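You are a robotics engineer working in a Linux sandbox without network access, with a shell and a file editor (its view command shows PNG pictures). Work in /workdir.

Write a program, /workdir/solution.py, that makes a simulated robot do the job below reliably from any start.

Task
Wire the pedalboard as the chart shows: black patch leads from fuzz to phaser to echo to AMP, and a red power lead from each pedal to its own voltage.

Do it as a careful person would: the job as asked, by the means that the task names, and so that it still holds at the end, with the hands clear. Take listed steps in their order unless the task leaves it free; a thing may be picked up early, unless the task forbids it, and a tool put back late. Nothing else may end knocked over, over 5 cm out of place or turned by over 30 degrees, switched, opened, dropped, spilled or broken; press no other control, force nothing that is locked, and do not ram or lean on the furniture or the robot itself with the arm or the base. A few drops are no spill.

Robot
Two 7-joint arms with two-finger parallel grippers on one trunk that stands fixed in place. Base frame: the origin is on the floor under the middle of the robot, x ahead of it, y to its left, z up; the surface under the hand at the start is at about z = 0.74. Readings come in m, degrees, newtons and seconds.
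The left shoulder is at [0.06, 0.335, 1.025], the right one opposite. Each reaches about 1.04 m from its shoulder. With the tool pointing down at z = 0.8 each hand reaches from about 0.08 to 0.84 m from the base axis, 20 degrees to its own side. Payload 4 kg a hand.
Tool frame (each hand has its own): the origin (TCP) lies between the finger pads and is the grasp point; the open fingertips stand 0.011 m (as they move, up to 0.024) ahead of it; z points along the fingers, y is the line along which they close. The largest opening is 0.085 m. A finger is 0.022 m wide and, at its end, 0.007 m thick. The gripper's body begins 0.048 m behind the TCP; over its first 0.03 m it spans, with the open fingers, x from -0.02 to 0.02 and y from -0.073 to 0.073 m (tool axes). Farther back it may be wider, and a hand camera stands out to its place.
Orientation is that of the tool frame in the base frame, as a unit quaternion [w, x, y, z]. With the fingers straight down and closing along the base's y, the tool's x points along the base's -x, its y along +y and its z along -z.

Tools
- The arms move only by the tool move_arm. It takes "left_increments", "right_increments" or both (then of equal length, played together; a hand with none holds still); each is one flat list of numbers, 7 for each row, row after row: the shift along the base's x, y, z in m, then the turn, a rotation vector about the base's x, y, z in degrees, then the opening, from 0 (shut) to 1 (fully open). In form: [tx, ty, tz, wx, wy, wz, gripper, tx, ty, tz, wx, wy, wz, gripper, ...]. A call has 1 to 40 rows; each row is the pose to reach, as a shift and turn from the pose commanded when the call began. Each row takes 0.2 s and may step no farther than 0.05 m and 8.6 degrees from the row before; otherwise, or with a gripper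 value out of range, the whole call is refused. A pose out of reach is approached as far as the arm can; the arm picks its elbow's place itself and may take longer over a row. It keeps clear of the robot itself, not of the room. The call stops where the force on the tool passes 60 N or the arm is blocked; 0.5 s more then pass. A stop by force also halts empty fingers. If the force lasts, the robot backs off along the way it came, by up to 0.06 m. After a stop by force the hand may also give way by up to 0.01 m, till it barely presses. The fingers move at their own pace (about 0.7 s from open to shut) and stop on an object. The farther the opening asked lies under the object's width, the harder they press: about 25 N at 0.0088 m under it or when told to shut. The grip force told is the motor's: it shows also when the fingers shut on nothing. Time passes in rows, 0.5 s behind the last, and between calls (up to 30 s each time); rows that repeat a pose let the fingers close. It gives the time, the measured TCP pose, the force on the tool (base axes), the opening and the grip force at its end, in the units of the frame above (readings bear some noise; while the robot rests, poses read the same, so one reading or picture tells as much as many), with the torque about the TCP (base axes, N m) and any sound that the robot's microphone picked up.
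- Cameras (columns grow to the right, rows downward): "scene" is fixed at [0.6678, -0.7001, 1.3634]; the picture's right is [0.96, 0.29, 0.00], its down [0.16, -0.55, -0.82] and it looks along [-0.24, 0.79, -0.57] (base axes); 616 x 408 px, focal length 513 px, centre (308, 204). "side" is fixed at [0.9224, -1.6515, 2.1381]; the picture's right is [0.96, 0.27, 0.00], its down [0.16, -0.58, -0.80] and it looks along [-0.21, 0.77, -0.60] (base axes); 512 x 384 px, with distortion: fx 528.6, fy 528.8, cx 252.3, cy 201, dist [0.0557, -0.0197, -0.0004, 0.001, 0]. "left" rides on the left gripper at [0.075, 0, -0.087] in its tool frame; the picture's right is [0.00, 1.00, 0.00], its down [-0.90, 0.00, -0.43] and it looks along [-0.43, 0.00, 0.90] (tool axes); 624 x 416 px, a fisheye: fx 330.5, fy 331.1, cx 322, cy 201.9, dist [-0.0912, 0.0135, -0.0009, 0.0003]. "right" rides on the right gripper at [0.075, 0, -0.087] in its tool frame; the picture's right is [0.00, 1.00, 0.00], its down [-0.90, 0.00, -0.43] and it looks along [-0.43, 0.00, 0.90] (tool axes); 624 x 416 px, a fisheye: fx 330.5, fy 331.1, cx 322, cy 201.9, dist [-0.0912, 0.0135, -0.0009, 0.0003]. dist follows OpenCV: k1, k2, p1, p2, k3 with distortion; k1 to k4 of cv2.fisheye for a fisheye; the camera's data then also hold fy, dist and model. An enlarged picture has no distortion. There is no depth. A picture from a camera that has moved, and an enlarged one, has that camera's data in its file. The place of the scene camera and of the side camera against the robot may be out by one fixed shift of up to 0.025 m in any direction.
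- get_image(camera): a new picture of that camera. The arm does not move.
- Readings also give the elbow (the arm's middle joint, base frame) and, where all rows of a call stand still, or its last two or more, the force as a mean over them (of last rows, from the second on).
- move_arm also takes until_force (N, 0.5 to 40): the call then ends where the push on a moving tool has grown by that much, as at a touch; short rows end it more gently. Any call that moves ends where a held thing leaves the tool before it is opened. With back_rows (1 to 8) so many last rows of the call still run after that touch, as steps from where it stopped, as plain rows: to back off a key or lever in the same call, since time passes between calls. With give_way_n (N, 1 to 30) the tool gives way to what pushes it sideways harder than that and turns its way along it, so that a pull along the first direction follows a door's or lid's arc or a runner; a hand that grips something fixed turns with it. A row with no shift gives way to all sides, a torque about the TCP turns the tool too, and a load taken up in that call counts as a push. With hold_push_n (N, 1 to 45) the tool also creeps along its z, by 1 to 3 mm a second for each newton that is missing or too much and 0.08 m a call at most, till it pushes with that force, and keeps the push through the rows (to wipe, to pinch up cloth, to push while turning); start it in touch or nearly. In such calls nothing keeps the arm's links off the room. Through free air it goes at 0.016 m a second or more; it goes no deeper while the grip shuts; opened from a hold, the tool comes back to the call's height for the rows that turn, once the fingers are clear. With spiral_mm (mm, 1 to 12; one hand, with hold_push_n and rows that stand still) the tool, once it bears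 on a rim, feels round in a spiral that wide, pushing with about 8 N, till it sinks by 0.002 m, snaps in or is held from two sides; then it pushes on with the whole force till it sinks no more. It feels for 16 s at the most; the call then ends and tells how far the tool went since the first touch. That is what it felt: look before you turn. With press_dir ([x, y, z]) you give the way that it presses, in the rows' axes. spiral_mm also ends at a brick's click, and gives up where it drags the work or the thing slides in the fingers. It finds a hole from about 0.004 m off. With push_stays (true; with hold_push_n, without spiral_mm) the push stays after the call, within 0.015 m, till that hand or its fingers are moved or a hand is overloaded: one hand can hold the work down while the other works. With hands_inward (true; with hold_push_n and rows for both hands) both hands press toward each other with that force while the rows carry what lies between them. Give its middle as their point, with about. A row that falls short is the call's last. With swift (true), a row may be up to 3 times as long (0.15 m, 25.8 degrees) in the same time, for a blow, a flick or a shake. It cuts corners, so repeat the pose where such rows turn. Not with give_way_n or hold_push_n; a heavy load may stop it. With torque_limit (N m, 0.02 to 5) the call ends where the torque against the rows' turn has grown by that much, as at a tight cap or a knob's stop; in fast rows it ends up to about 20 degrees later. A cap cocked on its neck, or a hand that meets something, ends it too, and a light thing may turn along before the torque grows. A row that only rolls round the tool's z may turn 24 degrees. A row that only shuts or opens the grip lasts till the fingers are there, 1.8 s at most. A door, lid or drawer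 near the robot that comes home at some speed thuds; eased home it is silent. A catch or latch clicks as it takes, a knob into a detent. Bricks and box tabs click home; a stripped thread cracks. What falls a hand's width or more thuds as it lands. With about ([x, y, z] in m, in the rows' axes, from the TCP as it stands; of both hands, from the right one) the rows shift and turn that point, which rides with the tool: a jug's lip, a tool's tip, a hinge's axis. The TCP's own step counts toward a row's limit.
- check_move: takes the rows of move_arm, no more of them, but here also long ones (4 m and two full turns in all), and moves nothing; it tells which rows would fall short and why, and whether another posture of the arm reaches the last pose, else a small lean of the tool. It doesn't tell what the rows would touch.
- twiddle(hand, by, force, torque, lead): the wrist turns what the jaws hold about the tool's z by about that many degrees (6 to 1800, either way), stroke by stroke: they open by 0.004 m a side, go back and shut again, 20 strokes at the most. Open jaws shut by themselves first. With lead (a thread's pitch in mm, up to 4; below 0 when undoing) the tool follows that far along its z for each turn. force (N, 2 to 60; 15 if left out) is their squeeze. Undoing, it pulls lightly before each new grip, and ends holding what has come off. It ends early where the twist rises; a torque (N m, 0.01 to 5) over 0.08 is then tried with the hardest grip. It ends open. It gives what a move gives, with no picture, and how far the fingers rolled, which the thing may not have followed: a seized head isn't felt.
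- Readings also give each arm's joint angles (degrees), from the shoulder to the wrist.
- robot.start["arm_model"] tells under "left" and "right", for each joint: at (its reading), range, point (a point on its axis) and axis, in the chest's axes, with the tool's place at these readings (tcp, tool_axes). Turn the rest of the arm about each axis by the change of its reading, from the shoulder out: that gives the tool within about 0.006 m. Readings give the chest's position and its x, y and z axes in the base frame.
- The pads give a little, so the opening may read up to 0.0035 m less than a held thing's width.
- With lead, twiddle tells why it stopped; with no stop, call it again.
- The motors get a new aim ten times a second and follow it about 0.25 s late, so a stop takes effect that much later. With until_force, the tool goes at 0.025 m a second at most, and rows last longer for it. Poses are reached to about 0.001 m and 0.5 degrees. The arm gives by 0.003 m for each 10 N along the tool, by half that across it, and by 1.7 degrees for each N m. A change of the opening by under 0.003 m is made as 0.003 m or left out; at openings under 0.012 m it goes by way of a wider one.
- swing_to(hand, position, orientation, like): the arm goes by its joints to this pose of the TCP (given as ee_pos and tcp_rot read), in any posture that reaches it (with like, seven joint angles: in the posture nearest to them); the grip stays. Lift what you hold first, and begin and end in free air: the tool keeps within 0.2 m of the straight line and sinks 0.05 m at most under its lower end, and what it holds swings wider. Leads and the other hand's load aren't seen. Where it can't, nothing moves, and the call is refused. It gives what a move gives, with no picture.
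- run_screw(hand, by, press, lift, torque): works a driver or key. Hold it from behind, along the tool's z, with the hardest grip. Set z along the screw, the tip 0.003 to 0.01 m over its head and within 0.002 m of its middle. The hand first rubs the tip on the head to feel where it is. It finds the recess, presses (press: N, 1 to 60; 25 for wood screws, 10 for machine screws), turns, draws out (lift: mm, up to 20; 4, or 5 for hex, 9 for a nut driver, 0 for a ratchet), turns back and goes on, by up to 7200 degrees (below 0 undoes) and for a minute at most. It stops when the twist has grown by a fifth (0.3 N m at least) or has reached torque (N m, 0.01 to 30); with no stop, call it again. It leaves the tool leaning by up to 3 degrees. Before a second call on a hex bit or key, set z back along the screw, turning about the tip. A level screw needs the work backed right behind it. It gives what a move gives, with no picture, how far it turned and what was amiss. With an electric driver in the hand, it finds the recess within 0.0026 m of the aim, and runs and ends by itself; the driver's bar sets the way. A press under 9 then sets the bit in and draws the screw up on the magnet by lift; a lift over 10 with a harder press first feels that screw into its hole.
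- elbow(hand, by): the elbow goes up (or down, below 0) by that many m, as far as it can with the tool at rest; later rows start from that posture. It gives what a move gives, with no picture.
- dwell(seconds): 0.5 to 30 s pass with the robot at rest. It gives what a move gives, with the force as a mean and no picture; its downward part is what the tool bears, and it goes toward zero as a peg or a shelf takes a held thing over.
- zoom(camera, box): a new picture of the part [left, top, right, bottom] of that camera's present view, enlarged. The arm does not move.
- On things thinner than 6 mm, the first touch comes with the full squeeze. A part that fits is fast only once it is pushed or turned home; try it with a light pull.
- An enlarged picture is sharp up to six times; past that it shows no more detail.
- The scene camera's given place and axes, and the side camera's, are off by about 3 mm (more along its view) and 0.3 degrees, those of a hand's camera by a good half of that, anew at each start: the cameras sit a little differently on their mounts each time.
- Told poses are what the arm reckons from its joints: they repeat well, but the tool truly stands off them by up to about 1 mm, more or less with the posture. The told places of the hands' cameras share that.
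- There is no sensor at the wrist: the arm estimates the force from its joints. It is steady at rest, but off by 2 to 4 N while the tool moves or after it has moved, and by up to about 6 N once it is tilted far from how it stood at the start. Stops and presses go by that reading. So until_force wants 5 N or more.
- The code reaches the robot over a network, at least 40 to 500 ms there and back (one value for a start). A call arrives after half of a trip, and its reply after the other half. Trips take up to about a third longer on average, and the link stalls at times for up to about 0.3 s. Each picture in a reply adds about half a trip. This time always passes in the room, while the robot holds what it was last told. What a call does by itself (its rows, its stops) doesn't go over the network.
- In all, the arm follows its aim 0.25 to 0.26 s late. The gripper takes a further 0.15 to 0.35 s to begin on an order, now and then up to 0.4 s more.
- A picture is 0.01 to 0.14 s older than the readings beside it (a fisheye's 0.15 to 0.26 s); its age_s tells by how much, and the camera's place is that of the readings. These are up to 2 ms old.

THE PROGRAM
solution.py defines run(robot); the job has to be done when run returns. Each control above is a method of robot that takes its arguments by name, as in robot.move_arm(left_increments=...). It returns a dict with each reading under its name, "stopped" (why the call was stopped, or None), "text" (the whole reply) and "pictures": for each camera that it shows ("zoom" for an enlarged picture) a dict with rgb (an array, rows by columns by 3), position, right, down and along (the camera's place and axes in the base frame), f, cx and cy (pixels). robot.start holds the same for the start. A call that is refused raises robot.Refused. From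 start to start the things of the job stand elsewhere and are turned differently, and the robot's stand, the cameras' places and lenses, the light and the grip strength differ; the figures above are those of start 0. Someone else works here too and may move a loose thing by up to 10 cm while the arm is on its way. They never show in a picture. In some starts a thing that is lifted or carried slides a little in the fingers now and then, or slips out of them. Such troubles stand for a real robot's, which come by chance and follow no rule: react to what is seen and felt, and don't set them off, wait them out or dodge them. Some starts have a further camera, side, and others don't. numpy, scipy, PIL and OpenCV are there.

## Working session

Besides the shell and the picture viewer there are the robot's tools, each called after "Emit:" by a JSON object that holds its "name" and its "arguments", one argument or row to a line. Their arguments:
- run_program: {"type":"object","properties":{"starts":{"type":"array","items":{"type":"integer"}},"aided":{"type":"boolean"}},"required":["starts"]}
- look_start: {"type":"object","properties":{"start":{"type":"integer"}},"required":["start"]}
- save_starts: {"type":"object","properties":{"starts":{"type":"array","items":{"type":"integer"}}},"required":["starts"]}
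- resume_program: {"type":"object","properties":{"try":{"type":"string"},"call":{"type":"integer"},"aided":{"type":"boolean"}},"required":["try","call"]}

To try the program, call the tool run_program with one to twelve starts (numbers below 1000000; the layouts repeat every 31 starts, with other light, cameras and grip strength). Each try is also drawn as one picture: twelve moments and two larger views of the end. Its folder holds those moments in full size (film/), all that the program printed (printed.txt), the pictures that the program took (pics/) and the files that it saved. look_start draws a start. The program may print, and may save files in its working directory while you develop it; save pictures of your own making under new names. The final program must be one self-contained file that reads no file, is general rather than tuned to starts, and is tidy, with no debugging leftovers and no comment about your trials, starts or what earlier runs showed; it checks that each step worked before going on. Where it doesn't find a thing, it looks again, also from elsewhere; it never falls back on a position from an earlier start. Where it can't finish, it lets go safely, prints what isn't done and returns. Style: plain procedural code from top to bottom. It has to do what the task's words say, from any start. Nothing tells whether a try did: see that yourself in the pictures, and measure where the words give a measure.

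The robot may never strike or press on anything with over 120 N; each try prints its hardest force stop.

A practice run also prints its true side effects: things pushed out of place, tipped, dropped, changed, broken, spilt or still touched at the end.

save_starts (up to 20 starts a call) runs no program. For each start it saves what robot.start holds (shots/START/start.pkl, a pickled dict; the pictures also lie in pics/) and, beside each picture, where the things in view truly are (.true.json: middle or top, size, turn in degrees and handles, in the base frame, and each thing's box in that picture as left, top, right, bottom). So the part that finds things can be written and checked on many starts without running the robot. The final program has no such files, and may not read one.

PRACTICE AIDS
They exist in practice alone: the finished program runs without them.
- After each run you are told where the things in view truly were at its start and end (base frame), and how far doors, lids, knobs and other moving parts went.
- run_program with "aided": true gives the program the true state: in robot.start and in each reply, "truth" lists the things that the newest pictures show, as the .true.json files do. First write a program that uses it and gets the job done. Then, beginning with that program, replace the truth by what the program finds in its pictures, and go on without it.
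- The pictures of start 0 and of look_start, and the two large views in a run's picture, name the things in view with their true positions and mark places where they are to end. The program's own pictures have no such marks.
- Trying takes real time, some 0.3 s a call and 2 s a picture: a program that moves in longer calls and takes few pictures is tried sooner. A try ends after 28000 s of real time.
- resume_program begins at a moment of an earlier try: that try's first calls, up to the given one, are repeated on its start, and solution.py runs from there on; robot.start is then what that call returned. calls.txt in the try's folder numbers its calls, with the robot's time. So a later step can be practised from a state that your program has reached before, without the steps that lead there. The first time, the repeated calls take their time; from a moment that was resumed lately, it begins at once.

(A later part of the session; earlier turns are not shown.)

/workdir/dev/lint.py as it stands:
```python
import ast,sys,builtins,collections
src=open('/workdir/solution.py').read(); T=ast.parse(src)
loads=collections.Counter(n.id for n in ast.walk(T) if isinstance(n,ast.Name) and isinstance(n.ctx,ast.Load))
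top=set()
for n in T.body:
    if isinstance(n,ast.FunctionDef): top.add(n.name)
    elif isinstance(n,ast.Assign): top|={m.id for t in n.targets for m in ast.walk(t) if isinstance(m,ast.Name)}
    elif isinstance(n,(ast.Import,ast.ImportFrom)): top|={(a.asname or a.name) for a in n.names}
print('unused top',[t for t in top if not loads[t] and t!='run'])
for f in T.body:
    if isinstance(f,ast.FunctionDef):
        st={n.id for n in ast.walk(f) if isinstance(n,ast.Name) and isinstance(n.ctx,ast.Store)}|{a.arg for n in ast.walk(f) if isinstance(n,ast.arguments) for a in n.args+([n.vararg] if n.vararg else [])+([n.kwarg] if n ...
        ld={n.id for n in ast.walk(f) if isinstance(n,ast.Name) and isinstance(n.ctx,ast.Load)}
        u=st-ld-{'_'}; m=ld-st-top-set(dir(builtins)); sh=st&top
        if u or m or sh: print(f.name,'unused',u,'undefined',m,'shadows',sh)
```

```bash
cd /workdir && cat src/e_act.py
```

```text
# ---------------------------------------------------------------- handling a plug

def ready(board, hand):
    return lookout(board, 0.28) if hand == 'right' else (place(board, 0.08, 0.17, 1.03), (board[2], 0, 0))


def take_turn(robot, job, hand):
    """Have only this hand over the table."""
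    if job['working'] == hand:
        return
    if job['working']:
        other = job['working']
        take_posture(robot, other)
        go(robot, other, [ready(job['board'], other), (PARKED[other], (job['board'][2], 0, 0))], 0.0, settle=0)
    go(robot, hand, [ready(job['board'], hand)], 0.0)
    job['working'] = hand


def let_go(robot, hand, gap):
    """Open the fingers and draw them straight up. If a cable holds them, slacken it and twist out of it."""
    if now[hand + '_finger_gap'] < gap - 0.003:
        set_gap(robot, hand, gap)
    position, angles = tool_pose(hand)[0], tool_angles(hand)
    for twist in (30.0, -60.0, 90.0, -120.0):
        idle, above = np.array(now[hand + '_force']), position * [1, 1, 0] + max(position[2], TABLE + 0.2) * UP
        if go(robot, hand, [(above, angles)], gap, step=0.02, settle=0, until_force=9.0) or not now['stopped']:
            return
        log('TANGLE', now[hand + '_force'], idle, tool_pose(hand)[0])  #D
        position = tool_pose(hand)[0] + 0.03 * heading(bearing(now[hand + '_force'] - idle))
        position[2], gap, angles = max(position[2] - 0.05, BOX_Z[1] + 0.04), gap + 0.015, angles + [twist, 0, 0]
        go(robot, hand, [(position, angles)], gap, step=0.02, until_force=SNAG)
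    now['tangled'] = True


def holds(hand, width):
    return -0.0036 < now[hand + '_finger_gap'] - width < 0.0016 and now[hand + '_finger_gap'] > 0.0008


def carry(robot, hand, stops):
    """Move what is held through the stops, but not against a cable that has caught."""
    return go(robot, hand, stops, 0.0, step=0.02, turn=7.0, settle=0, until_force=SNAG)


def lay_down(robot, hand, stops, gap):
    """Carry what is held to the last stop and leave it on the table; short of it, if a cable bars the way."""
    (position, angles), start = stops[-1], tool_pose(hand)[0]
    if now[hand + '_finger_gap'] > 0.0008:
        if not carry(robot, hand, stops[:-1] + [(position + 0.012 * UP, angles)]):
            here, angles = tool_pose(hand)[0], tool_angles(hand)
            if np.linalg.norm((position - here)[:2]) > 0.008:
                back = (start - here) * [1, 1, 0]
                carry(robot, hand, [(here + back * 0.06 / max(np.linalg.norm(back), 0.06), angles)])
            position = tool_pose(hand)[0] * [1, 1, 0] + position[2] * UP
        go(robot, hand, [(position, angles)], 0.0, step=0.004, settle=0, until_force=8.0)
    let_go(robot, hand, gap)


def close_look(robot, hand, plug):
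    """The plug as seen from just above, or None if it is no longer there."""
    frame = (*plug['centre'][:2], plug['yaw'] + 90.0)
    picture = zoom_on(robot, hand, place(frame, [-0.06, -0.06, 0.06, 0.06], [-0.045, 0.045] * 2, TABLE))
    plan = make_plan([picture], frame, (-0.065, 0.065), (-0.05, 0.05))
    seen = centre_plug(plan, polish_plug(plan, plug['kind'], plug['centre'], plug['yaw']))
    log('close look', np.round((seen['centre'] - plug['centre']) @ attitude(plug['yaw']) * 1000, 1), round(wrap(seen['yaw'] - plug['yaw']), 1), round(seen['score'], 2), round(plug['score'], 2))  #D
    mark('close', plug=plug, seen=seen)  #D
    return seen if seen['score'] > 0.4 else None


def pinch(robot, grip):
    """Come down from the hover, shut the fingers and tell whether they hold something of the right width."""
    hand, position, angles = grip['hand'], grip['position'], grip['angles']
    if go(robot, hand, [(position + 0.016 * UP, angles)], grip['gap'], step=0.01, until_force=SNAG):
        go(robot, hand, [(position, angles)], grip['gap'], step=0.004, until_force=9.0)
        log('down', np.round((tool_pose(hand)[0] - position) * 1000, 1), now[hand + '_force'], now['stopped'])  #D
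        if tool_pose(hand)[0][2] < position[2] + (0.005 if 'bed' in grip and grip['plug'] else 0.0018):
            set_gap(robot, hand, 0.0)
            log('gap', now[hand + '_finger_gap'], now[hand + '_grasp_force'], now[hand + '_force'])  #D
            return holds(hand, grip['width'])
    return False


def find_socket(picture, board, kind, socket):
    """The board, shifted so that the socket is where the picture shows it between the fingers; None if unseen."""
    cell, half, search = 0.0002, (26 if kind == 'patch' else 23), 45
    z, u = np.mgrid[half + search:-half - search - 1:-1, -half - search:half + search + 1] * cell
    grid = place(board, SOCKETS[socket] + u, 0.0, JACK_Z + z)
    radius = np.hypot(*np.mgrid[-half:half + 1, -half:half + 1]) * cell
    pattern = radius > 0.0038 if kind == 'patch' else abs(radius - 0.00375) < 0.0003
    face = sample(picture, np.float32(picture['rgb']).mean(2), grid)
    match = cv2.matchTemplate(face, cv2.GaussianBlur(np.float32(pattern), (0, 0), 1.5), cv2.TM_CCOEFF_NORMED)
    row, column = np.unravel_index(match.argmax(), match.shape)
    eye = picture['position']
    sight = grid[row + half, column + half] - eye
    shift = eye + sight * (JACK_Z - eye[2]) / sight[2] - place(board, SOCKETS[socket], 0.0, JACK_Z)
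    log('socket', socket, round(float(match.max()), 2), np.round(np.array(on_board((0, 0, board[2]), shift)) * 1000, 1))  #D
    mark('socket', board=board, socket=socket, kind=kind)  #D
    return board + [shift[0], shift[1], 0.0] if match.max() > (0.7 if kind == 'patch' else 0.5) else None


def find_held(picture, grip):
    """The grip, corrected for how the plug has tipped and slid, by the two ends of its barrel; None if unclear."""
    shape, (position, axes), (held, pitch) = PLUGS[grip['kind']], tool_pose(grip['hand']), grip['meant']
    ahead, aside, up = attitude(0.0, pitch) @ axes.T
    slide, dip, side = (g.ravel() for g in np.mgrid[-0.015:0.0151:0.0005, -16:37:2.0, -0.0018:0.0019:0.0006])
    sin, cos = np.sin(np.radians(dip)), np.cos(np.radians(dip))
    lift = np.maximum(BARREL * abs(sin) + shape['radius'] * cos, shape['tip'] * sin + 0.003 * cos) - shape['radius']
    centres = position + axes @ held + np.c_[slide, side, lift] @ [ahead, aside, up]
    axis, top = np.c_[cos, -sin] @ [ahead, up], np.c_[sin, cos] @ [ahead, up]
    tones = np.log(cv2.GaussianBlur(np.float32(picture['rgb']), (0, 0), 1.2) + 20)

    def rim(along, radius=shape['radius'], arc=np.linspace(-0.9, 0.9, 12)[:, None]):
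        points = (centres + along * axis)[:, None] + radius * (np.cos(arc) * top[:, None] + np.sin(arc) * aside)
        return sample(picture, tones, points, np.nan)

    front = rim(0.0136) - rim(0.0146)
    rear = ramp((rim(-0.015) - (rim(-0.0162) + rim(-0.0138)) / 2)[..., 1], 0.0, 0.3).mean(1)
    if grip['kind'] == 'power':
        front, sides = front @ [1, -1, 0], np.array([[-2.1], [2.1]])
        outline = [rim(along, radius, sides) - rim(along - 0.0015, radius + 0.0006, sides)
                   for along, radius in ((-0.0243, 0.0026), (-0.021, 0.0033), (-0.0145, 0.005))]
        rear = 0.6 * rear + 0.4 * ramp(np.hstack(outline) @ [1, -1, 0], 0.0, 0.6).mean(1)
    else:
        front = front.max(2)
    score = np.nan_to_num(np.sqrt(ramp(front, 0.0, 0.5).mean(1) * rear))
    best = (score * (1 - 0.004 * abs(dip) - 10 * abs(slide))).argmax()
    log('held', round(slide[best] * 1000, 1), dip[best], round(score[best], 2), round(rear[best], 2), round(side[best] * 1000, 1))  #D
    held, angles = (centres[best] - position) @ axes * [1, 0, 1], (grip['angles'][0], pitch + dip[best], 0.0)
    return dict(grip, held=held, angles=angles) if score[best] > 0.45 else None


def line_up(robot, board, grip, strict):
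    """Hold the plug level before its socket. Gives the board and the grip as they are seen there, or None."""
    hand = grip['hand']
    for _ in range(3):
        level = -10 < grip['angles'][1] < 46
        if not (level and go(robot, hand, [viewing_stop(board, grip)], 0.0, step=0.012, until_force=SNAG)):
            return None
        position, axes = tool_pose(hand)
        tail = position + axes @ (grip['meant'][0] + [0.042, 0.0, 0.0])
        picture = zoom_on(robot, hand, [tail, place(board, SOCKETS[grip['socket']], 0.0, JACK_Z + 0.022)])
        mark('held', meant=grip['meant'])  #D
        seen = find_held(picture, grip) or (None if strict else grip)
        if not (seen and holds(hand, grip['width'])):
            return None
        grip, tipped = seen, abs(seen['angles'][1] - grip['angles'][1]) > 5
        found = find_socket(picture, board, grip['kind'], grip['socket'])
        if found is not None and not tipped:
            return found, grip
    return None


def rock(robot, hand, centre, inward, shift, turn, gap):
    """Shift and turn the aim while the held plug, with centre on its axis, is rocked about that axis."""
    position, axes = tool_pose(hand)
    angles = []
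    for side in (10.0, -10.0):
        twist = Rotation.from_rotvec(side * inward, degrees=True).as_matrix()
        if reach_margin(hand, centre + twist @ (position - centre), twist @ axes) > 0.002:
            angles += [side / 2, side, side / 2, 0.0]
    angles = angles or [0.0, 0.0]
    shares = np.arange(1, len(angles) + 1) / len(angles)
    rows = [float(x) for t, a in zip(shares, angles) for x in (*(t * shift), *(t * turn + a * inward), gap / OPENING)]
    return note(robot.move_arm(**{hand + '_increments': rows}, about=[float(x) for x in centre - position]))


def press(robot, hand, centre, inward, travel, limit, gap):
    """Push a plug inward in short steps, rocking it where it binds, up to a snap or the end of the travel.

    The arm yields under the push; the aim makes up for that and gives way to side forces, so the plug stays
    straight. Gives how far the hand went."""
    (start, axes), idle, width = tool_pose(hand), np.array(now[hand + '_force']), now[hand + '_finger_gap']
    slope = np.tan(np.radians(tool_angles(hand)[1]))
    aim, relief, load = np.zeros(3), np.zeros(3), np.zeros(3)
    gone, stalls = 0.0, 0
    while not now['snapped'] and gone < travel and stalls < 4 and (gap or now[hand + '_finger_gap'] > width - 0.0004):
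        force, lag = -load @ inward, aim @ inward - gone
        step = np.clip(min((limit - force) / 2200, limit / 1500 - lag), 0.0, 0.003 if force < 4.0 else 0.002)
        side = load + force * inward
        relief = np.clip(relief + 0.0002 * side * ramp(np.linalg.norm(side), 2.0, 5.0), -0.0025, 0.0025)
        shift = (aim @ inward + step) * inward + relief + slope * max(lag, 0.0) * UP - aim
        askew = Rotation.from_matrix(axes @ tool_pose(hand)[1].T).as_rotvec(degrees=True)
        turn = np.clip(askew, -0.7, 0.7) * (force > 4.0)
        if force > 7.0 or lag > 0.0045:
            reply = rock(robot, hand, centre + gone * inward, inward, shift, turn, gap)
        else:
            reply = nudge(robot, hand, shift, gap, rows=2, turn=turn)
        aim, before = aim + shift, gone
        gone, load = (tool_pose(hand)[0] - start) @ inward, now[hand + '_force'] - idle
        stalls = stalls + 1 if step < 0.001 and gone - before < 0.0006 else 0
        log('   push aim %.1f gone %.1f F %.1f' % (aim @ inward * 1000, gone * 1000, -load @ inward), np.round(load @ attitude(bearing(inward)) * [1, 1, -1], 1)[1:], now[hand + '_finger_gap'], np.round(relief * 1000, 1), 'SNAP' * now['snapped'])  #D
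        if reply['stopped']:
            return gone
    if aim @ inward - gone > 0.0015:
        nudge(robot, hand, tool_pose(hand)[0] - start - aim, gap)
    return gone


def push_home(robot, board, grip, depth):
    """Close the fingers behind the barrel of a plug that stands in its socket, and push it till it snaps."""
    hand, shape, inward = grip['hand'], PLUGS[grip['kind']], heading(board[2])
    full, gap = shape['tip'] - BARREL, shape['cable'] + 0.0015
    for limit in (16.0, 22.0):
        log('BOOT', round(depth, 4))  #D
        position, angles = socket_stop(board, grip, depth - 0.034)
        set_gap(robot, hand, 0.022)
        go(robot, hand, [(position, angles), (position - 0.009 * UP, angles)], 0.022, step=0.006, until_force=SNAG)
        set_gap(robot, hand, gap)
        centre = place(board, SOCKETS[grip['socket']], shape['tip'] - depth + 0.034, JACK_Z)
        press(robot, hand, centre, inward, full - depth + 0.016, limit, gap)
        if now['snapped']:
            return True
        depth -= 0.004
    return False


def insert(robot, board, grip, rise):
    """Work the plug into its socket. Gives 'home', 'out' (it is before the socket again) or 'stuck'."""
    hand, tip, inward = grip['hand'], PLUGS[grip['kind']]['tip'], heading(board[2])
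    full, depth, now['snapped'] = tip - BARREL, -0.005, False
    go(robot, hand, [socket_stop(board, grip, depth, rise)], 0.0, step=0.01, until_force=SNAG)
    centre = place(board, SOCKETS[grip['socket']], tip - depth, JACK_Z + rise)
    depth += press(robot, hand, centre, inward, full + 0.010, 14.0, 0.0)
    if not now['snapped'] and (grip['kind'] == 'power' or depth < 0.4 * full):
        log('PULL', round(depth, 4))  #D
        return 'out' if carry(robot, hand, [socket_stop(board, grip, -0.012, rise)]) or depth < 0.003 else 'stuck'
    return 'home' if now['snapped'] or push_home(robot, board, grip, min(depth, full - 0.004)) else 'stuck'


def take(robot, grip):
    """Go above the grip's place, look closely at its plug and pinch. Gives the grip as it is held, or None."""
    hand, plug = grip['hand'], grip['plug']
    arrived = go(robot, hand, grip_stops(grip)[:1], grip['gap'])
    seen = arrived and plug and close_look(robot, hand, plug)
    if seen:
        point = seen['centre'] - grip['rest'] * heading(seen['yaw'])
        grip = take_grip(dict(grip, plug=seen), point, seen['yaw'] + grip['turn'])
    if arrived and (seen or 'socket' not in grip) and pinch(robot, grip):
        return grip
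    let_go(robot, hand, grip['gap'])
    return None


def connect(robot, job, grip):
    """Take the plug, carry it to its socket and push it home; else put it back. Gives what became of it."""
    hand, board = grip['hand'], job['board']
    grip = take(robot, grip)
    if not grip:
        return 'missed'
    position, axes = tool_pose(hand)
    grip['held'] = (grip['plug']['centre'] - position) @ axes * [1, 0, 1]
    grip['meant'] = grip['held'], grip['angles'][1]
    way = carry_stops(board, grip)
    arrived = carry(robot, hand, way[:-1]) and holds(hand, grip['width'])
    log('carried', arrived, now[hand + '_finger_gap'], now[hand + '_force'], now[hand + '_joint angles'])  #D
    if now['stopped'] and holds(hand, grip['width']):
        job['snags'].append(grip['socket'])
    for rise in (0.0, -0.0025, 0.0025, -0.005) if arrived else ():
        seen = line_up(robot, board, grip, strict=grip['kind'] == 'power' and job['view'] < 4)
        if not seen:
            break
        board, grip = seen
        result = insert(robot, board, grip, rise)
        if result != 'out':
            let_go(robot, hand, grip['width'] + 0.009)
            return result
    above = tool_pose(hand)[0] * [1, 1, 0] + max(way[-2][0][2], tool_pose(hand)[0][2]) * UP
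    lifted = tool_pose(hand)[0][2] > way[0][0][2] + 0.02
    lay_down(robot, hand, [(above, tool_angles(hand)), way[1]] * int(lifted) + [way[0]], grip['gap'])
    return 'out'


# ---------------------------------------------------------------- the job

def search_board(robot, job):
    """Look for the board afresh, with the right hand out of the fixed camera's way."""
    for spot, yaw in (((0.40, -0.30, 1.20), 0.0), ((0.36, -0.02, 1.20), 45.0), ((0.30, -0.62, 1.16), 0.0)):
        go(robot, 'right', [(np.array(spot), (yaw, 10, 0))], 0.0)
        board, score = spot_board([note(robot.get_image(camera=c))['pictures'][c] for c in ('scene', 'right')])
        log('search', board, score)  #D
        if score > 2.0:
            job['board'] = board
            return


def survey(robot, job):
    """Look down on the table; update the board's pose and give the plan, or None if the board isn't found."""
    take_turn(robot, job, 'right')
    take_posture(robot, 'right')
    for attempt in range(4):
        board = job['board']
        go(robot, 'right', [lookout(board, (0.28, 0.22, 0.33)[(job['view'] + attempt) % 3])], 0.0)
        pictures = [zoom_on(robot, 'right', place(board, [a, a, b, b], [-0.11, 0.31] * 2, [BOX_Z[1], TABLE] * 2))
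                    for a, b in ((-0.09, 0.3), (0.22, 0.61))]
        fitted, match = fit_board(pictures, board)
        log('survey', np.round(fitted, 4), round(match, 2), now['clock'])  #D
        if match < 0.2:
            search_board(robot, job)
            continue
        job['board'] = fitted
        if np.hypot(*(fitted - board)[:2]) < 0.03:
            mark('survey', board=fitted, seated=job['seated'], earlier=job['earlier'], hoists=job['hoists'], table=job['table'])  #D
            return make_plan(pictures, fitted, (-0.1, 0.64), (-0.03, 0.34))
    return None


def check_seats(robot, job):
    """Survey the table, and strike off the sockets that are seen to be empty from two sides. Gives the plan."""
    suspects = [(kind, sockets, socket) for kind in PLUGS for sockets in job['seated'][kind] for socket in sockets]
    for _ in range(2):
        plan = survey(robot, job)
        if plan is None:
            return None
        suspects = [(kind, sockets, socket) for kind, sockets, socket in suspects
                    if seat_score(plan, job['board'], kind, socket, socket in job['stuck']) < 0.3]
        if not suspects:
            break
        log('SUSPECT', [s[2] for s in suspects])  #D
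        job['view'] += 1
    for kind, sockets, socket in suspects:
        sockets.remove(socket)
        job['stuck'].pop(socket, None)
        job['hoists'].pop(socket, None)
    return plan


def read_table(job, plan):
    """The leads of each kind, each with how sure their pairing is. Adds to the plan where there is room."""
    job['table'] = job['table'] or table_outline(plan)
    map_hidden(plan, filled(job))
    found, leads, plugs = {}, [], []
    for kind in PLUGS:
        seen = find_plugs(plan, job['table'], kind)
        seated, earlier = job['seated'][kind], job['earlier'][kind]
        found[kind] = find_leads(plan, job['table'], kind, seen, seated, earlier, job['hoists'])
        job['earlier'][kind] = [np.array([end['centre'] for end in lead['ends']]) for lead in found[kind][0]
                                if all(end and 'socket' not in end for end in lead['ends'])]
        leads += found[kind][0]
        plugs += [plug for plug in seen if plug['score'] > 0.6 or any(is_end(plug, lead) for lead in leads)]
    map_room(plan, leads, plugs)
    map_overhead(plan, leads, filled(job))
    return found


def plug_one_end(robot, job, grips, done):
    """Try the first of the plugging grips that the arm can follow. Tells whether there was one."""
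    refusals = []
    for grip in grips:
        sort = (grip['hand'], grip['socket'], grip['plug']['yaw'])
        if refusals.count(sort) == 3:
            continue
        take_turn(robot, job, grip['hand'])
        way = carry_stops(job['board'], grip)
        home = socket_stop(job['board'], grip, PLUGS[grip['kind']]['tip'] - BARREL + 0.006)
        log('try', grip['hand'], grip['socket'], np.int32(np.array(on_board(job['board'], grip['plug']['centre'])) * 1000), grip['angles'][1:], grip['lean'], 'gap', round(grip['gap'], 4), 'retreat', round(grip['retreat'], 3), round(grip['cost'], 1), 'landing' in grip and (np.int32(np.array(on_board(job['board'], grip['landing'][0])) * 1000), int(wrap(grip['landing'][1] - job['board'][2])), grip['slant']))  #D
        if can_follow(robot, grip['hand'], grip_stops(grip) + way[:2] + way[-2:] + [home]):
            result = connect(robot, job, grip)
            log({'home': 'SEATED', 'out': 'FAILED', 'missed': 'FAILED', 'stuck': 'STUCK'}[result], grip['socket'], now['clock'])  #D
            if result in ('missed', 'out'):
                job['failed'] += [grip['plug']['centre']] * (2 if result == 'out' and done else 1)
            else:
                done.append(grip['socket'])
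                if 'landing' in grip:
                    job['hoists'][grip['socket']] = {'bed': grip['landing'][0], 'before': grip['before']}
                if result == 'stuck':
                    job['stuck'][grip['socket']] = dict(grip, pushes=0)
            return True
        refusals.append(sort)
    return False


def best_shifts(job, plan, ends, leads, connections):
    """The best ways to lay one of the ends where it can be seen and taken, clear of the connections."""
    grips = cheapest_first(grip for lead, end in ends for grip in shifting_grips(job, plan, lead, end, leads))
    shifts, spots = [], []
    for grip in grips:
        spot = (grip['hand'], grip['rest'], grip['yaw'], grip['turn'])
        if spots.count(spot) < 2 and len(spots) < 24:
            spots.append(spot)
            shifts += filter(None, [lay_stops(job, plan, grip, connections)])
    return cheapest_first(shifts)


def shift_one_end(robot, job, shifts):
    """Carry out the first of the shifts that the arm can follow. Tells whether there was one."""
    for shift in shifts[:8]:
        take_turn(robot, job, shift['hand'])
        log('SHIFT', shift['hand'], np.int32(np.array(on_board(job['board'], shift['point'])) * 1000), np.round(shift['angles']), shift['rest'], 'to', np.int32(np.array(on_board(job['board'], shift['bed'])) * 1000), int(wrap(shift['bed_yaw'] - job['board'][2])), round(shift['cost'], 1))  #D
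        if can_follow(robot, shift['hand'], grip_stops(shift) + shift['stops']):
            job['failed'].append(shift['point'])
            if take(robot, shift):
                lay_down(robot, shift['hand'], shift['stops'], shift['gap'])
                plug = shift['lead']['ends'][shift['end']]
                for pair in job['earlier'][plug['kind']] if plug else ():
                    pair[np.all(pair == plug['centre'], axis=1)] = shift['bed']
                if shift['lead']['ends'][0].get('socket') in job['hoists']:
                    job['hoists'][shift['lead']['ends'][0]['socket']]['bed'] = shift['bed']
            return True
    return False


def loose(leads):
    return [lead for lead in leads if lead['ends'][0] and 'socket' not in lead['ends'][0]]


def make_way(robot, job, plan, found, sockets, grips):
    """Lay aside a plug of a loose lead that the connection would cover altogether. Tells whether one was moved.

    Left alone are the lead of the first grip, which is used now, and patch leads that can be taken as they lie."""
    leads = found['patch'][0] + found['power'][0]
    spared = [grip['lead'] for k, grip in enumerate(grips) if k == 0 or grip['kind'] == 'patch']
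    for lead in loose(leads):
        if not any(lead is other for other in spared) and exposure(job['board'], lead, made(job) + [sockets]) > 0.6:
            log('WAY')  #D
            ends = [(lead, end) for end, plug in enumerate(lead['ends'])
                    if plug and plug['score'] > 0.6 and failures(job, plug['centre']) < 2]
            shifts = best_shifts(job, plan, ends, leads, [*WIRING['patch'], *made(job), sockets])
            if shift_one_end(robot, job, [s for s in shifts if s['cost'] < 16 and (s['plug'] or pinned(plan, lead))]):
                return True
    return False


def push_again(robot, job, grip):
    """Give a plug that stopped short in its socket another push."""
    hand, board, depth = grip['hand'], job['board'], 0.4 * (PLUGS[grip['kind']]['tip'] - BARREL)
    take_turn(robot, job, hand)
    grip['pushes'], now['snapped'] = grip['pushes'] + 1, False
    above = [socket_stop(board, grip, depth - 0.034, rise) for rise in (0.10, 0.05)]
    if go(robot, hand, above, 0.022) and push_home(robot, board, grip, depth):
        del job['stuck'][grip['socket']]
    let_go(robot, hand, 0.022)


def next_step(robot, job, plan, kind, index, attempt):
    """Bring a connection one step on: make way for it, plug in one end, or lay a plug where it can be taken."""
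    found, sockets, done = read_table(job, plan), WIRING[kind][index], job['seated'][kind][index]
    leads, margin = found[kind]
    log('leads', [(round(l['cost'], 1), [e and (e.get('socket') or (*np.int32(np.array(on_board(job['board'], e['centre'])) * 1000).tolist(), int(wrap(e['yaw'] - job['board'][2])), round(float(e['score']), 2))) for e in l['ends']]) for l in leads], round(margin, 1))  #D
    if done:
        lead = next(lead for lead in leads if lead['ends'][0] and lead['ends'][0].get('socket') == done[0])
        ends, unsure = [(lead, 1)], margin < 3.0 or lead['ends'][1] is None
        if unsure and attempt == 0:
            log('UNSURE')  #D
            return
        socket = next(socket for socket in sockets if socket not in done)
        grips = [] if unsure and attempt < 4 else plugging_grips(job, plan, lead['ends'][1], socket)
    else:
        ends = list(itertools.product(loose(leads), (0, 1)))
        grips = [grip for lead in loose(leads) for order in (sockets, sockets[::-1])
                 for grip in first_end_grips(job, plan, lead, *order)]
    grips = cheapest_first(grip for grip in grips if grip['retreat'] < 0.025 or attempt > 3)
    if not done and attempt < 3 and make_way(robot, job, plan, found, sockets, grips):
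        return
    if plug_one_end(robot, job, grips, done):
        return
    if not shift_one_end(robot, job, best_shifts(job, plan, ends, found['patch'][0] + found['power'][0], made(job))):
        job['failed'] += [lead['ends'][end]['centre'] for lead, end in ends if lead['ends'][end]]
        log('NOTHING TO DO')  #D


def wire(robot, job):
    """Work through the connections in the chart's order. One that won't go is left till the others are made;
    one whose leads keep snagging is given up, as pulling on would drag the board."""
    connections = [(kind, index) for kind in WIRING for index in range(3)]
    tries = dict.fromkeys(connections, 0)
    for _ in range(80):
        plan = None if now['tangled'] else check_seats(robot, job)
        unmade = [(kind, index) for kind, index in connections if len(job['seated'][kind][index]) < 2
                  and tries[kind, index] < 20 and sum(map(job['snags'].count, WIRING[kind][index])) < 3]
        stuck = [grip for grip in job['stuck'].values() if grip['pushes'] < 2]
        if plan is None or not unmade + stuck:
            return
        if stuck:
            push_again(robot, job, stuck[0])
            continue
        kind, index = min(unmade, key=lambda c: tries[c] // 14)
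        before = len(filled(job)) - len(job['stuck'])
        next_step(robot, job, plan, kind, index, tries[kind, index])
        progress = len(filled(job)) - len(job['stuck']) > before
        tries[kind, index] = 0 if progress else tries[kind, index] + 1
        job['view'] = 0 if progress else job['view'] + 1


def run(robot):
    note(robot.start)
    for hand in SHOULDER:
        lenses[hand] = mount(hand, robot.start['pictures'][hand])
    board, score = spot_board([robot.start['pictures'][camera] for camera in ('scene', 'left', 'right')])
    job = {'board': board, 'table': None, 'working': None, 'view': 0,
           'failed': [], 'snags': [], 'stuck': {}, 'hoists': {},
           'seated': {kind: [[], [], []] for kind in WIRING}, 'earlier': {kind: [] for kind in WIRING}}
    try:
        for hand in ('left', 'right'):
            take_posture(robot, hand)
            true_camera(robot, hand)
            if hand == 'left':
                go(robot, hand, [(PARKED[hand], (board[2], 0, 0))], 0.0, settle=0)
        if score < 2.0:
            search_board(robot, job)
        wire(robot, job)
    except robot.Refused as refusal:
        print('The robot refused a move:', refusal)
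        let_go(robot, job['working'] or 'right', 0.024)
    missing = [socket for socket in SOCKETS if socket not in filled(job) or socket in job['stuck']]
    print('Not plugged home: ' + ', '.join(missing) if missing else 'All six leads are connected.')
```

```bash
cd /workdir && sed -i "s/WIRING\[kind\]\[index\])) < 3\]/WIRING[kind][index])) < 5]/" src/e_act.py && grep -n "snags'\].count" src/e_act.py && dev/build.sh final && python dev/lint.py && cp -r src /tmp/src_final1 && sed -n 1,420p solution.py
```

```text
470:                  and tries[kind, index] < 20 and sum(map(job['snags'].count, WIRING[kind][index])) < 5]
1553 solution.py
unused top []
"""Wire the pedalboard: three black patch leads, then three red power leads.

Before each step the right hand's camera surveys the table. A loose lead is hoisted by one plug, so that the other
comes to lie where it can be taken next. Each plug is lined up on its socket by sight and pushed till it snaps home.
"""
import itertools

import cv2
import numpy as np
from scipy import ndimage, optimize, spatial
from scipy.spatial.transform import Rotation

UP = np.array([0.0, 0.0, 1.0])
FINGERS_DOWN = np.diag([-1.0, 1.0, -1.0])
TABLE = 0.74
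JACK_Z = TABLE + 0.046
BOX_Z = (TABLE + 0.030, TABLE + 0.070)

# The board's frame: u runs along the sockets from FUZZ IN, v points out of their face.
PEDALS = (0.034, 0.154, 0.434)
SOCKETS = {
    'FUZZ 9V': 0.034, 'FUZZ OUT': 0.068,
    'PHASER IN': 0.120, 'PHASER 18V': 0.154, 'PHASER OUT': 0.188,
    'SUPPLY 9V': 0.243, 'SUPPLY 12V': 0.277, 'SUPPLY 18V': 0.311, 'AMP': 0.345,
    'ECHO IN': 0.400, 'ECHO 12V': 0.434, 'ECHO OUT': 0.468,
}
WIRING = {
    'patch': (('FUZZ OUT', 'PHASER IN'), ('PHASER OUT', 'ECHO IN'), ('ECHO OUT', 'AMP')),
    'power': (('FUZZ 9V', 'SUPPLY 9V'), ('PHASER 18V', 'SUPPLY 18V'), ('ECHO 12V', 'SUPPLY 12V')),
}

# A plug is placed by the middle of its 30 mm barrel; its cable begins TAIL behind that.
# When a lead is held up by one plug, the other's tip is droop behind it and hang below it;
# the hand lays that plug flat by going back by sweep as it comes down.
PLUGS = {'patch': {'radius': 0.0065, 'tip': 0.045, 'cable': 0.0045, 'droop': 0.070, 'hang': 0.355, 'sweep': 0.12},
         'power': {'radius': 0.0055, 'tip': 0.0245, 'cable': 0.0032, 'droop': 0.055, 'hang': 0.335, 'sweep': 0.19}}
BARREL, TAIL, CABLE = 0.015, 0.025, 0.30

# The robot: its arms, the camera in the tool frame, and the finger pads as that camera sees them.
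SHOULDER = {'left': np.array([0.06, 0.335, 1.025]), 'right': np.array([0.06, -0.335, 1.025])}
PARKED = {'left': np.array([0.22, 0.62, 1.14]), 'right': np.array([0.30, -0.68, 1.14])}
UPPER_ARM, FOREARM, HAND, ELBOW = 0.421, 0.314, 0.3095, 1.35
CAMERA = np.array([0.075, 0.0, -0.087])
OPENING, FINGERTIP = 0.085, 0.024
PAD_SIDE, PAD_REAR, PAD_WIDTH = 0.011, -0.0132, 0.01137

# Clearances (m), the force at which a cable counts as caught (N), and the hand's tilts for tight places (degrees).
HOVER, CARRY, HOIST, STAND_OFF = 0.065, 0.024, 0.41, 0.062
SNAG = 11.0
TILTS = [(pitch, 0) for pitch in (0, 15, -15, 30)] + [(0, roll) for roll in (9, -9, 15, -15, 20, -20)]

# The robot's latest readings, and each hand camera's place in its tool frame.
now = {'snapped': False, 'tangled': False}
lenses = {}


# ---------------------------------------------------------------- geometry

def heading(angle):
    a = np.radians(angle)
    return np.stack([np.cos(a), np.sin(a), np.zeros_like(a)], -1)


def bearing(d):
    return np.degrees(np.arctan2(d[..., 1], d[..., 0]))


def wrap(angle):
    return (angle + 180.0) % 360.0 - 180.0


def ramp(x, low, high):
    return np.clip((x - low) / (high - low), 0.0, 1.0)


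def cheapest_first(options):
    return sorted(options, key=lambda option: option['cost'])


def place(board, u, v, z):
    """Base-frame points for board coordinates; a board is (x, y, yaw)."""
    u, v, z = (np.asarray(a, float)[..., None] for a in (u, v, z))
    return np.array([board[0], board[1], 0.0]) + u * heading(board[2] - 90.0) - v * heading(board[2]) + z * UP


def on_board(board, points):
    d = np.asarray(points) - np.array([board[0], board[1], 0.0])
    return d @ heading(board[2] - 90.0), -d @ heading(board[2])


def attitude(yaw, pitch=0.0, roll=0.0):
    """Tool axes: fingers down, camera behind the heading, fingertips pitched ahead and rolled about it."""
    return Rotation.from_euler('ZXY', [yaw, roll, -pitch], degrees=True).as_matrix() @ FINGERS_DOWN


def project(picture, points):
    d = np.asarray(points, float) - np.asarray(picture['position'])
    x, y, z = (d @ np.asarray(picture[axis]) for axis in ('right', 'down', 'along'))
    if picture.get('model') == 'fisheye':
        r = np.hypot(x, y) + 1e-12
        t = np.arctan2(r, z)
        scale = t * np.polyval([*picture['dist'][::-1], 1.0], t * t) / r
    else:
        scale = 1.0 / np.maximum(z, 1e-6)
        if picture.get('dist') is not None:
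            k1, k2 = picture['dist'][:2]
            scale = scale * np.polyval([k2, k1, 1.0], np.minimum((x * x + y * y) * scale ** 2, 2.0))
    return np.stack([picture['f'] * x * scale + picture['cx'],
                     picture.get('fy', picture['f']) * y * scale + picture['cy']], -1)


def sample(picture, image, points, outside=0.0):
    """An image's values where a grid of points shows in the picture."""
    pixels = np.float32(np.clip(project(picture, points), -1e4, 1e4))
    return cv2.remap(image, pixels[..., 0], pixels[..., 1], cv2.INTER_LINEAR, borderValue=(outside,) * 4)


# ---------------------------------------------------------------- moving

def note(reply):
    now.update(reply, snapped=now['snapped'] or 'heard: snap' in reply.get('text', ''))
    return reply


def tool_pose(hand):
    w, x, y, z = now[hand + '_tcp_rot']
    return np.array(now[hand + '_ee_pos']), Rotation.from_quat([x, y, z, w]).as_matrix()


def tool_angles(hand):
    yaw, roll, pitch = Rotation.from_matrix(tool_pose(hand)[1] @ FINGERS_DOWN).as_euler('ZXY', degrees=True)
    return np.array([yaw, -pitch, roll])


def reach_margin(hand, position, axes):
    """How far (m) the wrist is inside the arm's working range; negative outside it."""
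    d = position - HAND * axes[:, 2] - SHOULDER[hand]
    span = np.linalg.norm(d)
    margin = min(0.728 - span, span - 0.248)
    if margin < 0:
        return margin
    lift = UP - d * d[2] / span ** 2
    bend = np.arccos((span ** 2 + FOREARM ** 2 - UPPER_ARM ** 2) / (2 * span * FOREARM))
    forearm = np.cos(bend) * d / span - np.sin(bend) * lift / np.linalg.norm(lift)
    return min(margin, 0.004 * (115.0 - np.degrees(np.arccos(np.clip(forearm @ axes[:, 2], -1, 1)))))


def middle_yaw(hand, position):
    return bearing(position - SHOULDER[hand]) + (20.0 if hand == 'right' else -20.0)


def wound_yaw(hand, position, yaw):
    """The yaw, counted so that turning to it keeps the last joint away from its stop."""
    middle = middle_yaw(hand, position)
    return middle + wrap(yaw - middle)


def rows_to(hand, poses, gap):
    position, axes = tool_pose(hand)
    rows = []
    for p, angles in poses:
        turn = Rotation.from_matrix(attitude(*angles) @ axes.T).as_rotvec(degrees=True)
        rows += [*(p - position), *turn, min(gap / OPENING, 1.0)]
    return {hand + '_increments': [float(x) for x in rows]}


def route(hand, stops, step, turn):
    """Poses in small steps from where the hand is through the stops, each a position and three angles."""
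    position, angles = tool_pose(hand)[0], tool_angles(hand)
    angles[0] = wound_yaw(hand, position, angles[0])
    poses = []
    for goal, goal_angles in stops:
        goal_angles = np.array([wound_yaw(hand, goal, goal_angles[0]), *goal_angles[1:]])
        count = int(max(np.linalg.norm(goal - position) / step, np.linalg.norm(goal_angles - angles) / turn)) + 1
        for t in np.arange(1, count + 1) / count:
            poses.append((position + t * (goal - position), angles + t * (goal_angles - angles)))
        position, angles = goal, goal_angles
    return poses


def go(robot, hand, stops, gap, step=0.04, turn=8.0, settle=1, **options):
    """Move through the stops; tell whether the hand arrived."""
    poses = route(hand, stops, step, turn)
    poses += poses[-1:] * settle
    laden = gap == 0.0 and bool(options)
    while poses:
        rows = 4 if laden and now[hand + '_elbow'][2] > ELBOW - 0.03 else 10
        part, poses = poses[:rows], poses[rows:]
        reply = note(robot.move_arm(**rows_to(hand, part, gap), **options))
        if reply['stopped'] or np.linalg.norm(tool_pose(hand)[0] - part[-1][0]) > 0.006:
            return False
        # An upright upper arm would make the shoulder spin, so a hand that is high up has its elbow held out.
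        if laden and now[hand + '_elbow'][2] > ELBOW + 0.035 and part[-1][0][2] > TABLE + 0.15:
            note(robot.elbow(hand=hand, by=float(ELBOW - now[hand + '_elbow'][2])))
    return True


def nudge(robot, hand, shift, gap, rows=1, turn=np.zeros(3)):
    """Shift and turn the aim from where it was last commanded, as is needed in contact."""
    flat = [float(x) for k in range(1, rows + 1) for x in (*(shift * k / rows), *(turn * k / rows), gap / OPENING)]
    return note(robot.move_arm(**{hand + '_increments': flat}))


def set_gap(robot, hand, gap):
    return nudge(robot, hand, np.zeros(3), gap, rows=3)


def can_follow(robot, hand, stops):
    poses = route(hand, stops, 0.12, 35.0)[:40]
    reply = robot.check_move(**rows_to(hand, poses, 0.03))
    return 'fall short' not in reply['text']


def well_posed(hand):
    joints = now[hand + '_joint angles']
    return abs(joints[0]) < 100 and joints[1] > 0 and -100 < joints[2] < 5 and joints[5] < 0


def take_posture(robot, hand):
    """Have the elbow up and the wrist mirrored, so that the hand turns freely both ways from straight ahead."""
    if well_posed(hand):
        return
    position = tool_pose(hand)[0]
    raised = SHOULDER[hand] + 0.40 * heading(bearing(position - SHOULDER[hand])) + 0.13 * UP
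    go(robot, hand, [(position * [1, 1, 0] + 1.08 * UP, tool_angles(hand)), (raised, (0, 0, 0))], 0.0, settle=0)
    side = np.sign(SHOULDER[hand][1])
    for x, y, swivel in ((0.46, 0.20, -55), (0.50, 0.22, -65), (0.44, 0.14, -45), (0.42, 0.24, -80)):
        pose = dict(hand=hand, position=[x, side * y, 1.15], orientation=[0, 0, 1, 0])
        for postures in (['mirrored'], ['plain', 'mirrored']):
            try:
                for posture in postures:
                    wrist = [-157, -90, -35] if posture == 'mirrored' else [23, 90, 145]
                    note(robot.swing_to(like=[-20, 25, swivel, 70] + wrist, **pose))
            except robot.Refused:
                continue
            if well_posed(hand):
                return


def mount(hand, picture):
    """A hand camera's place and axes in its tool frame."""
    position, axes = tool_pose(hand)
    found = {axis: np.asarray(picture[axis]) @ axes for axis in ('right', 'down', 'along')}
    return dict(picture, position=(picture['position'] - position) @ axes, fix=np.zeros(3), **found)


def zoom_on(robot, hand, points):
    """An enlarged picture of the part of the hand camera's view that holds the points."""
    position, axes = tool_pose(hand)
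    lens = lenses[hand]
    pixels = project(lens, (np.asarray(points) - position) @ axes)
    size = np.array(lens['rgb'].shape[1::-1])
    side = np.clip(np.ptp(pixels, axis=0).max(), 110, size.min())
    corner = np.clip((pixels.min(0) + pixels.max(0) - side) / 2, 0, size - side)
    picture = note(robot.zoom(camera=hand, box=[int(x) for x in (*corner, *(corner + side))]))['pictures']['zoom']
    return dict(picture, position=picture['position'] + axes @ lens['fix'])


def true_camera(robot, hand):
    """Correct the camera's place by how it sees the side of the shut fingers' pads: their width and rear edge."""
    set_gap(robot, hand, 0.0)
    position, axes = tool_pose(hand)
    z, y = np.mgrid[-0.022:0.004:0.00005, -0.014:0.014:0.000025]
    grid = position + np.dstack([np.full_like(z, PAD_SIDE), y, z]) @ axes.T
    picture = zoom_on(robot, hand, grid[[0, 0, -1, -1], [0, -1, 0, -1]])
    face = sample(picture, np.float32(picture['rgb']).mean(2), grid, np.nan)
    across = np.nan_to_num(ndimage.gaussian_filter1d(face[-200:].mean(0), 6, order=1))
    sides = np.outer(np.maximum(across, 0), np.maximum(-across, 0)) * (abs(y[0] - y[0, :, None] - PAD_WIDTH) < 0.0015)
    left, right = np.unravel_index(sides.argmax(), sides.shape)
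    if np.sqrt(sides.max()) > 0.02 * np.nanmean(face):
        along = np.nan_to_num(ndimage.gaussian_filter1d(face[:, left + 20:right - 20].mean(1), 3, order=1))
        seen = np.array([PAD_SIDE, y[0, [left, right]].mean(), z[along.argmax(), 0]])
        scale = PAD_WIDTH / (y[0, right] - y[0, left])
        fix = [PAD_SIDE, 0.0, PAD_REAR] - CAMERA - scale * (seen - CAMERA)
        if np.linalg.norm(fix) < 0.012:
            lenses[hand]['fix'] = fix


# ---------------------------------------------------------------- the board

def pedal_colours(rgb):
    """How red (fuzz), yellow (phaser) and blue (echo) each pixel is."""
    c = cv2.GaussianBlur(np.float32(rgb), (0, 0), 1.0)
    r, g, b = np.moveaxis(c / (c.sum(2, keepdims=True) + 30), 2, 0)
    red = ramp(r - g, 0.15, 0.28) * ramp(g - b, 0.14, 0.08)
    yellow = ramp(g - b, 0.12, 0.22) * ramp(r - g, -0.03, 0.02) * ramp(r - g, 0.24, 0.17)
    blue = ramp(b - r, 0.12, 0.2) * ramp(g - r, 0.06, 0.12)
    return np.float32(np.dstack([red, yellow, blue]))


def spot_board(pictures):
    """Search the whole workspace for the three pedals in their row; gives the board and a score."""
    cell = 0.008
    y, x = np.mgrid[-0.9:0.9:cell, -0.2:1.4:cell]
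    grid = np.dstack([x, y, np.full_like(x, BOX_Z[1])])
    plan = sum(sample(p, pedal_colours(p['rgb']), grid) for p in pictures)
    dy, dx = np.mgrid[-36:37, -36:37] * cell
    best = (-1.0, None)
    for yaw in np.arange(-180.0, 180.0, 3.0):
        u, v = on_board((0, 0, yaw), np.dstack([dx, dy, 0 * dx]))
        score = 0
        for k, middle in enumerate(PEDALS):
            far = np.maximum(abs(u + 0.234 - middle), abs(v))
            top, around = far < 0.047, (far > 0.06) & (far < 0.085) & (v < 0.05)
            kernel = np.float32(top / top.sum() - 0.5 * around / around.sum())
            response = cv2.filter2D(plan[..., k], -1, kernel, borderType=cv2.BORDER_CONSTANT)
            score = score + np.sqrt(np.maximum(response, 0))
        at = np.unravel_index(score.argmax(), score.shape)
        if score[at] > best[0]:
            best = (score[at], np.array([*place((x[at], y[at], yaw), -0.234, 0.05, 0)[:2], yaw]))
    return best[1], best[0]


def outline_match(board, views, reach):
    """How well each pedal's outline follows the edge of its colour, from 0 to 1."""
    scores = np.zeros(3)
    for k, middle in enumerate(PEDALS):
        u, v, z = np.meshgrid([middle - 0.0495, middle + 0.0495], [-0.0995, -0.0005], BOX_Z)
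        corners = place(board, u.ravel(), v.ravel(), z.ravel())
        total, count = 0.0, 0.0
        for picture, colours in views:
            hull = cv2.convexHull(np.float32(project(picture, corners)))[:, 0]
            edges = np.roll(hull, -1, 0) - hull
            lengths = np.linalg.norm(edges, axis=1) + 1e-6
            inward = edges[:, ::-1] * [-1, 1] / lengths[:, None] * reach
            along = hull[:, None] + edges[:, None] * np.linspace(0.1, 0.9, 14)[:, None]
            inner, outer = (ndimage.map_coordinates(colours[k], pixels.T[::-1], order=1, cval=np.nan)
                            for pixels in (along + inward[:, None], along - inward[:, None]))
            total += np.nansum((inner - outer) * lengths)
            count += np.sum(np.isfinite(inner - outer) * lengths)
        scores[k] = total / max(count, 2000.0)
    return scores


def fit_board(pictures, board):
    """Refine the board's pose on the pedals' outlines; gives it with the worst pedal's match."""
    colours = [pedal_colours(p['rgb']) for p in pictures]
    for reach, move in ((20.0, 0.02), (7.0, 0.006), (2.5, 0.002)):
        views = [(p, [cv2.GaussianBlur(c[..., k], (0, 0), reach * 0.7) for k in range(3)])
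                 for p, c in zip(pictures, colours)]
        simplex = np.vstack([board, board + np.diag([move, move, 200 * move])])
        board = optimize.minimize(lambda b: -outline_match(b, views, reach).sum(), board, method='Nelder-Mead',
                                  options=dict(initial_simplex=simplex, maxfev=110, xatol=1e-4, fatol=1e-4)).x
    return board, outline_match(board, views, 5.0).min()


def lookout(board, u):
    """A pose of the right hand from which its camera sees the table in front of the board."""
    options = []
    for v in np.arange(0.14, 0.36, 0.03):
        angles = (board[2], np.degrees(np.arctan2(v, 0.44)) - 29.5, 0.0)
        axes = attitude(*angles)
        position = place(board, u, v, TABLE + 0.44) - axes @ CAMERA
        options.append((min(reach_margin('right', position, axes), 0.06) - 0.1 * v, position, angles))
    return max(options, key=lambda option: option[0])[1:]


# ---------------------------------------------------------------- the leads

def lead_marks(rgb):
    """Per pixel of a plan at 1 mm: black cable, red lead, brightness against the ground, and bare table."""
    c = np.float32(rgb)
    ground = cv2.dilate(np.float32(cv2.medianBlur(rgb, 41)) + 4, np.ones((31, 31)))
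    light, pale = c.max(2), c.min(2)
    share = c / (c.sum(2, keepdims=True) + 30)
    red = ramp(share[..., 0] - share[..., 1], 0.08, 0.28) * ramp(share[..., 1] - share[..., 2], 0.13, 0.08)
    dip = 1 - light / np.minimum(cv2.morphologyEx(light, cv2.MORPH_CLOSE, np.ones((17, 17))) + 4, 1.1 * ground.max(2))
    grey = (pale > 0.7 * np.percentile(pale, 75)) & (share[..., 0] - share[..., 2] < 0.1)
    green = share[..., 1] - np.maximum(share[..., 0], share[..., 2]) > 0.04
    return {'patch': ramp(dip, 0.25, 0.65), 'power': red,
            'light': c[..., 1] / ground[..., 1], 'bare': np.float32(grey | green)}


def make_plan(pictures, frame, u_range, v_range):
    """The table seen from above at 1 mm a pixel, from pictures that share one viewpoint."""
    v, u = np.mgrid[v_range[0]:v_range[1]:0.001, u_range[0]:u_range[1]:0.001]
    grid = place(frame, u, v, TABLE + 0.005)
    plan = {'frame': frame, 'corner': (u_range[0], v_range[0]), 'eye': np.array(pictures[0]['position'])}
    depth = np.zeros(u.shape)
    for picture in pictures:
        pixels = np.float32(project(picture, grid))
        inside = np.minimum(pixels, np.array(picture['rgb'].shape[1::-1]) - 1 - pixels).min(2)
        rgb = cv2.remap(picture['rgb'], pixels[..., 0], pixels[..., 1], cv2.INTER_LINEAR,
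                        borderMode=cv2.BORDER_REPLICATE)
        for name, mark in lead_marks(rgb).items():
            plan[name] = np.float32(np.where(inside > depth, mark, plan.get(name, 0.0)))
        depth = np.maximum(depth, inside)
    plan['seen'] = np.float32(depth > 0)
    return plan


def plan_pixels(plan, points):
    """Where points show on the plan: along the line of sight down to its level."""
    eye = plan['eye']
    flat = eye + (points - eye) * (eye[2] - TABLE - 0.005) / (eye[2] - points[..., 2:])
    u, v = on_board(plan['frame'], flat)
    return np.array([v - plan['corner'][1], u - plan['corner'][0]]) * 1000


def read(plan, name, points):
    return ndimage.map_coordinates(plan[name], plan_pixels(plan, np.asarray(points)), order=1)


def plug_score(plan, kind, centres, yaws):
    """How much the plan looks like a plug with its barrel at each centre, pointing along each yaw."""
    ahead, aside = heading(yaws)[:, None, None], heading(yaws + 90.0)[:, None, None]

    def spots(name, along, across, up=0.0):
        along, across = np.array(along)[:, None, None], np.array(across)[:, None]
        return read(plan, name, centres[:, None, None] + (along * ahead + across * aside + up * UP) / 1000)

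    def mean(*where):
        return spots(*where).mean((1, 2))

    def ridge(along, middle, side):
        top, flanks = spots('light', along, middle).max(2), []
        for rim in (spots('light', along, s * np.array(side)).min(2) for s in (-1, 1)):
            flanks.append(ramp(top - rim, 0.04, 0.22) * (0.35 + 0.65 * ramp(rim / np.clip(top, 0.5, 1.0), 0.36, 0.5)))
        return np.sqrt(flanks[0] * flanks[1]).mean(1)
```

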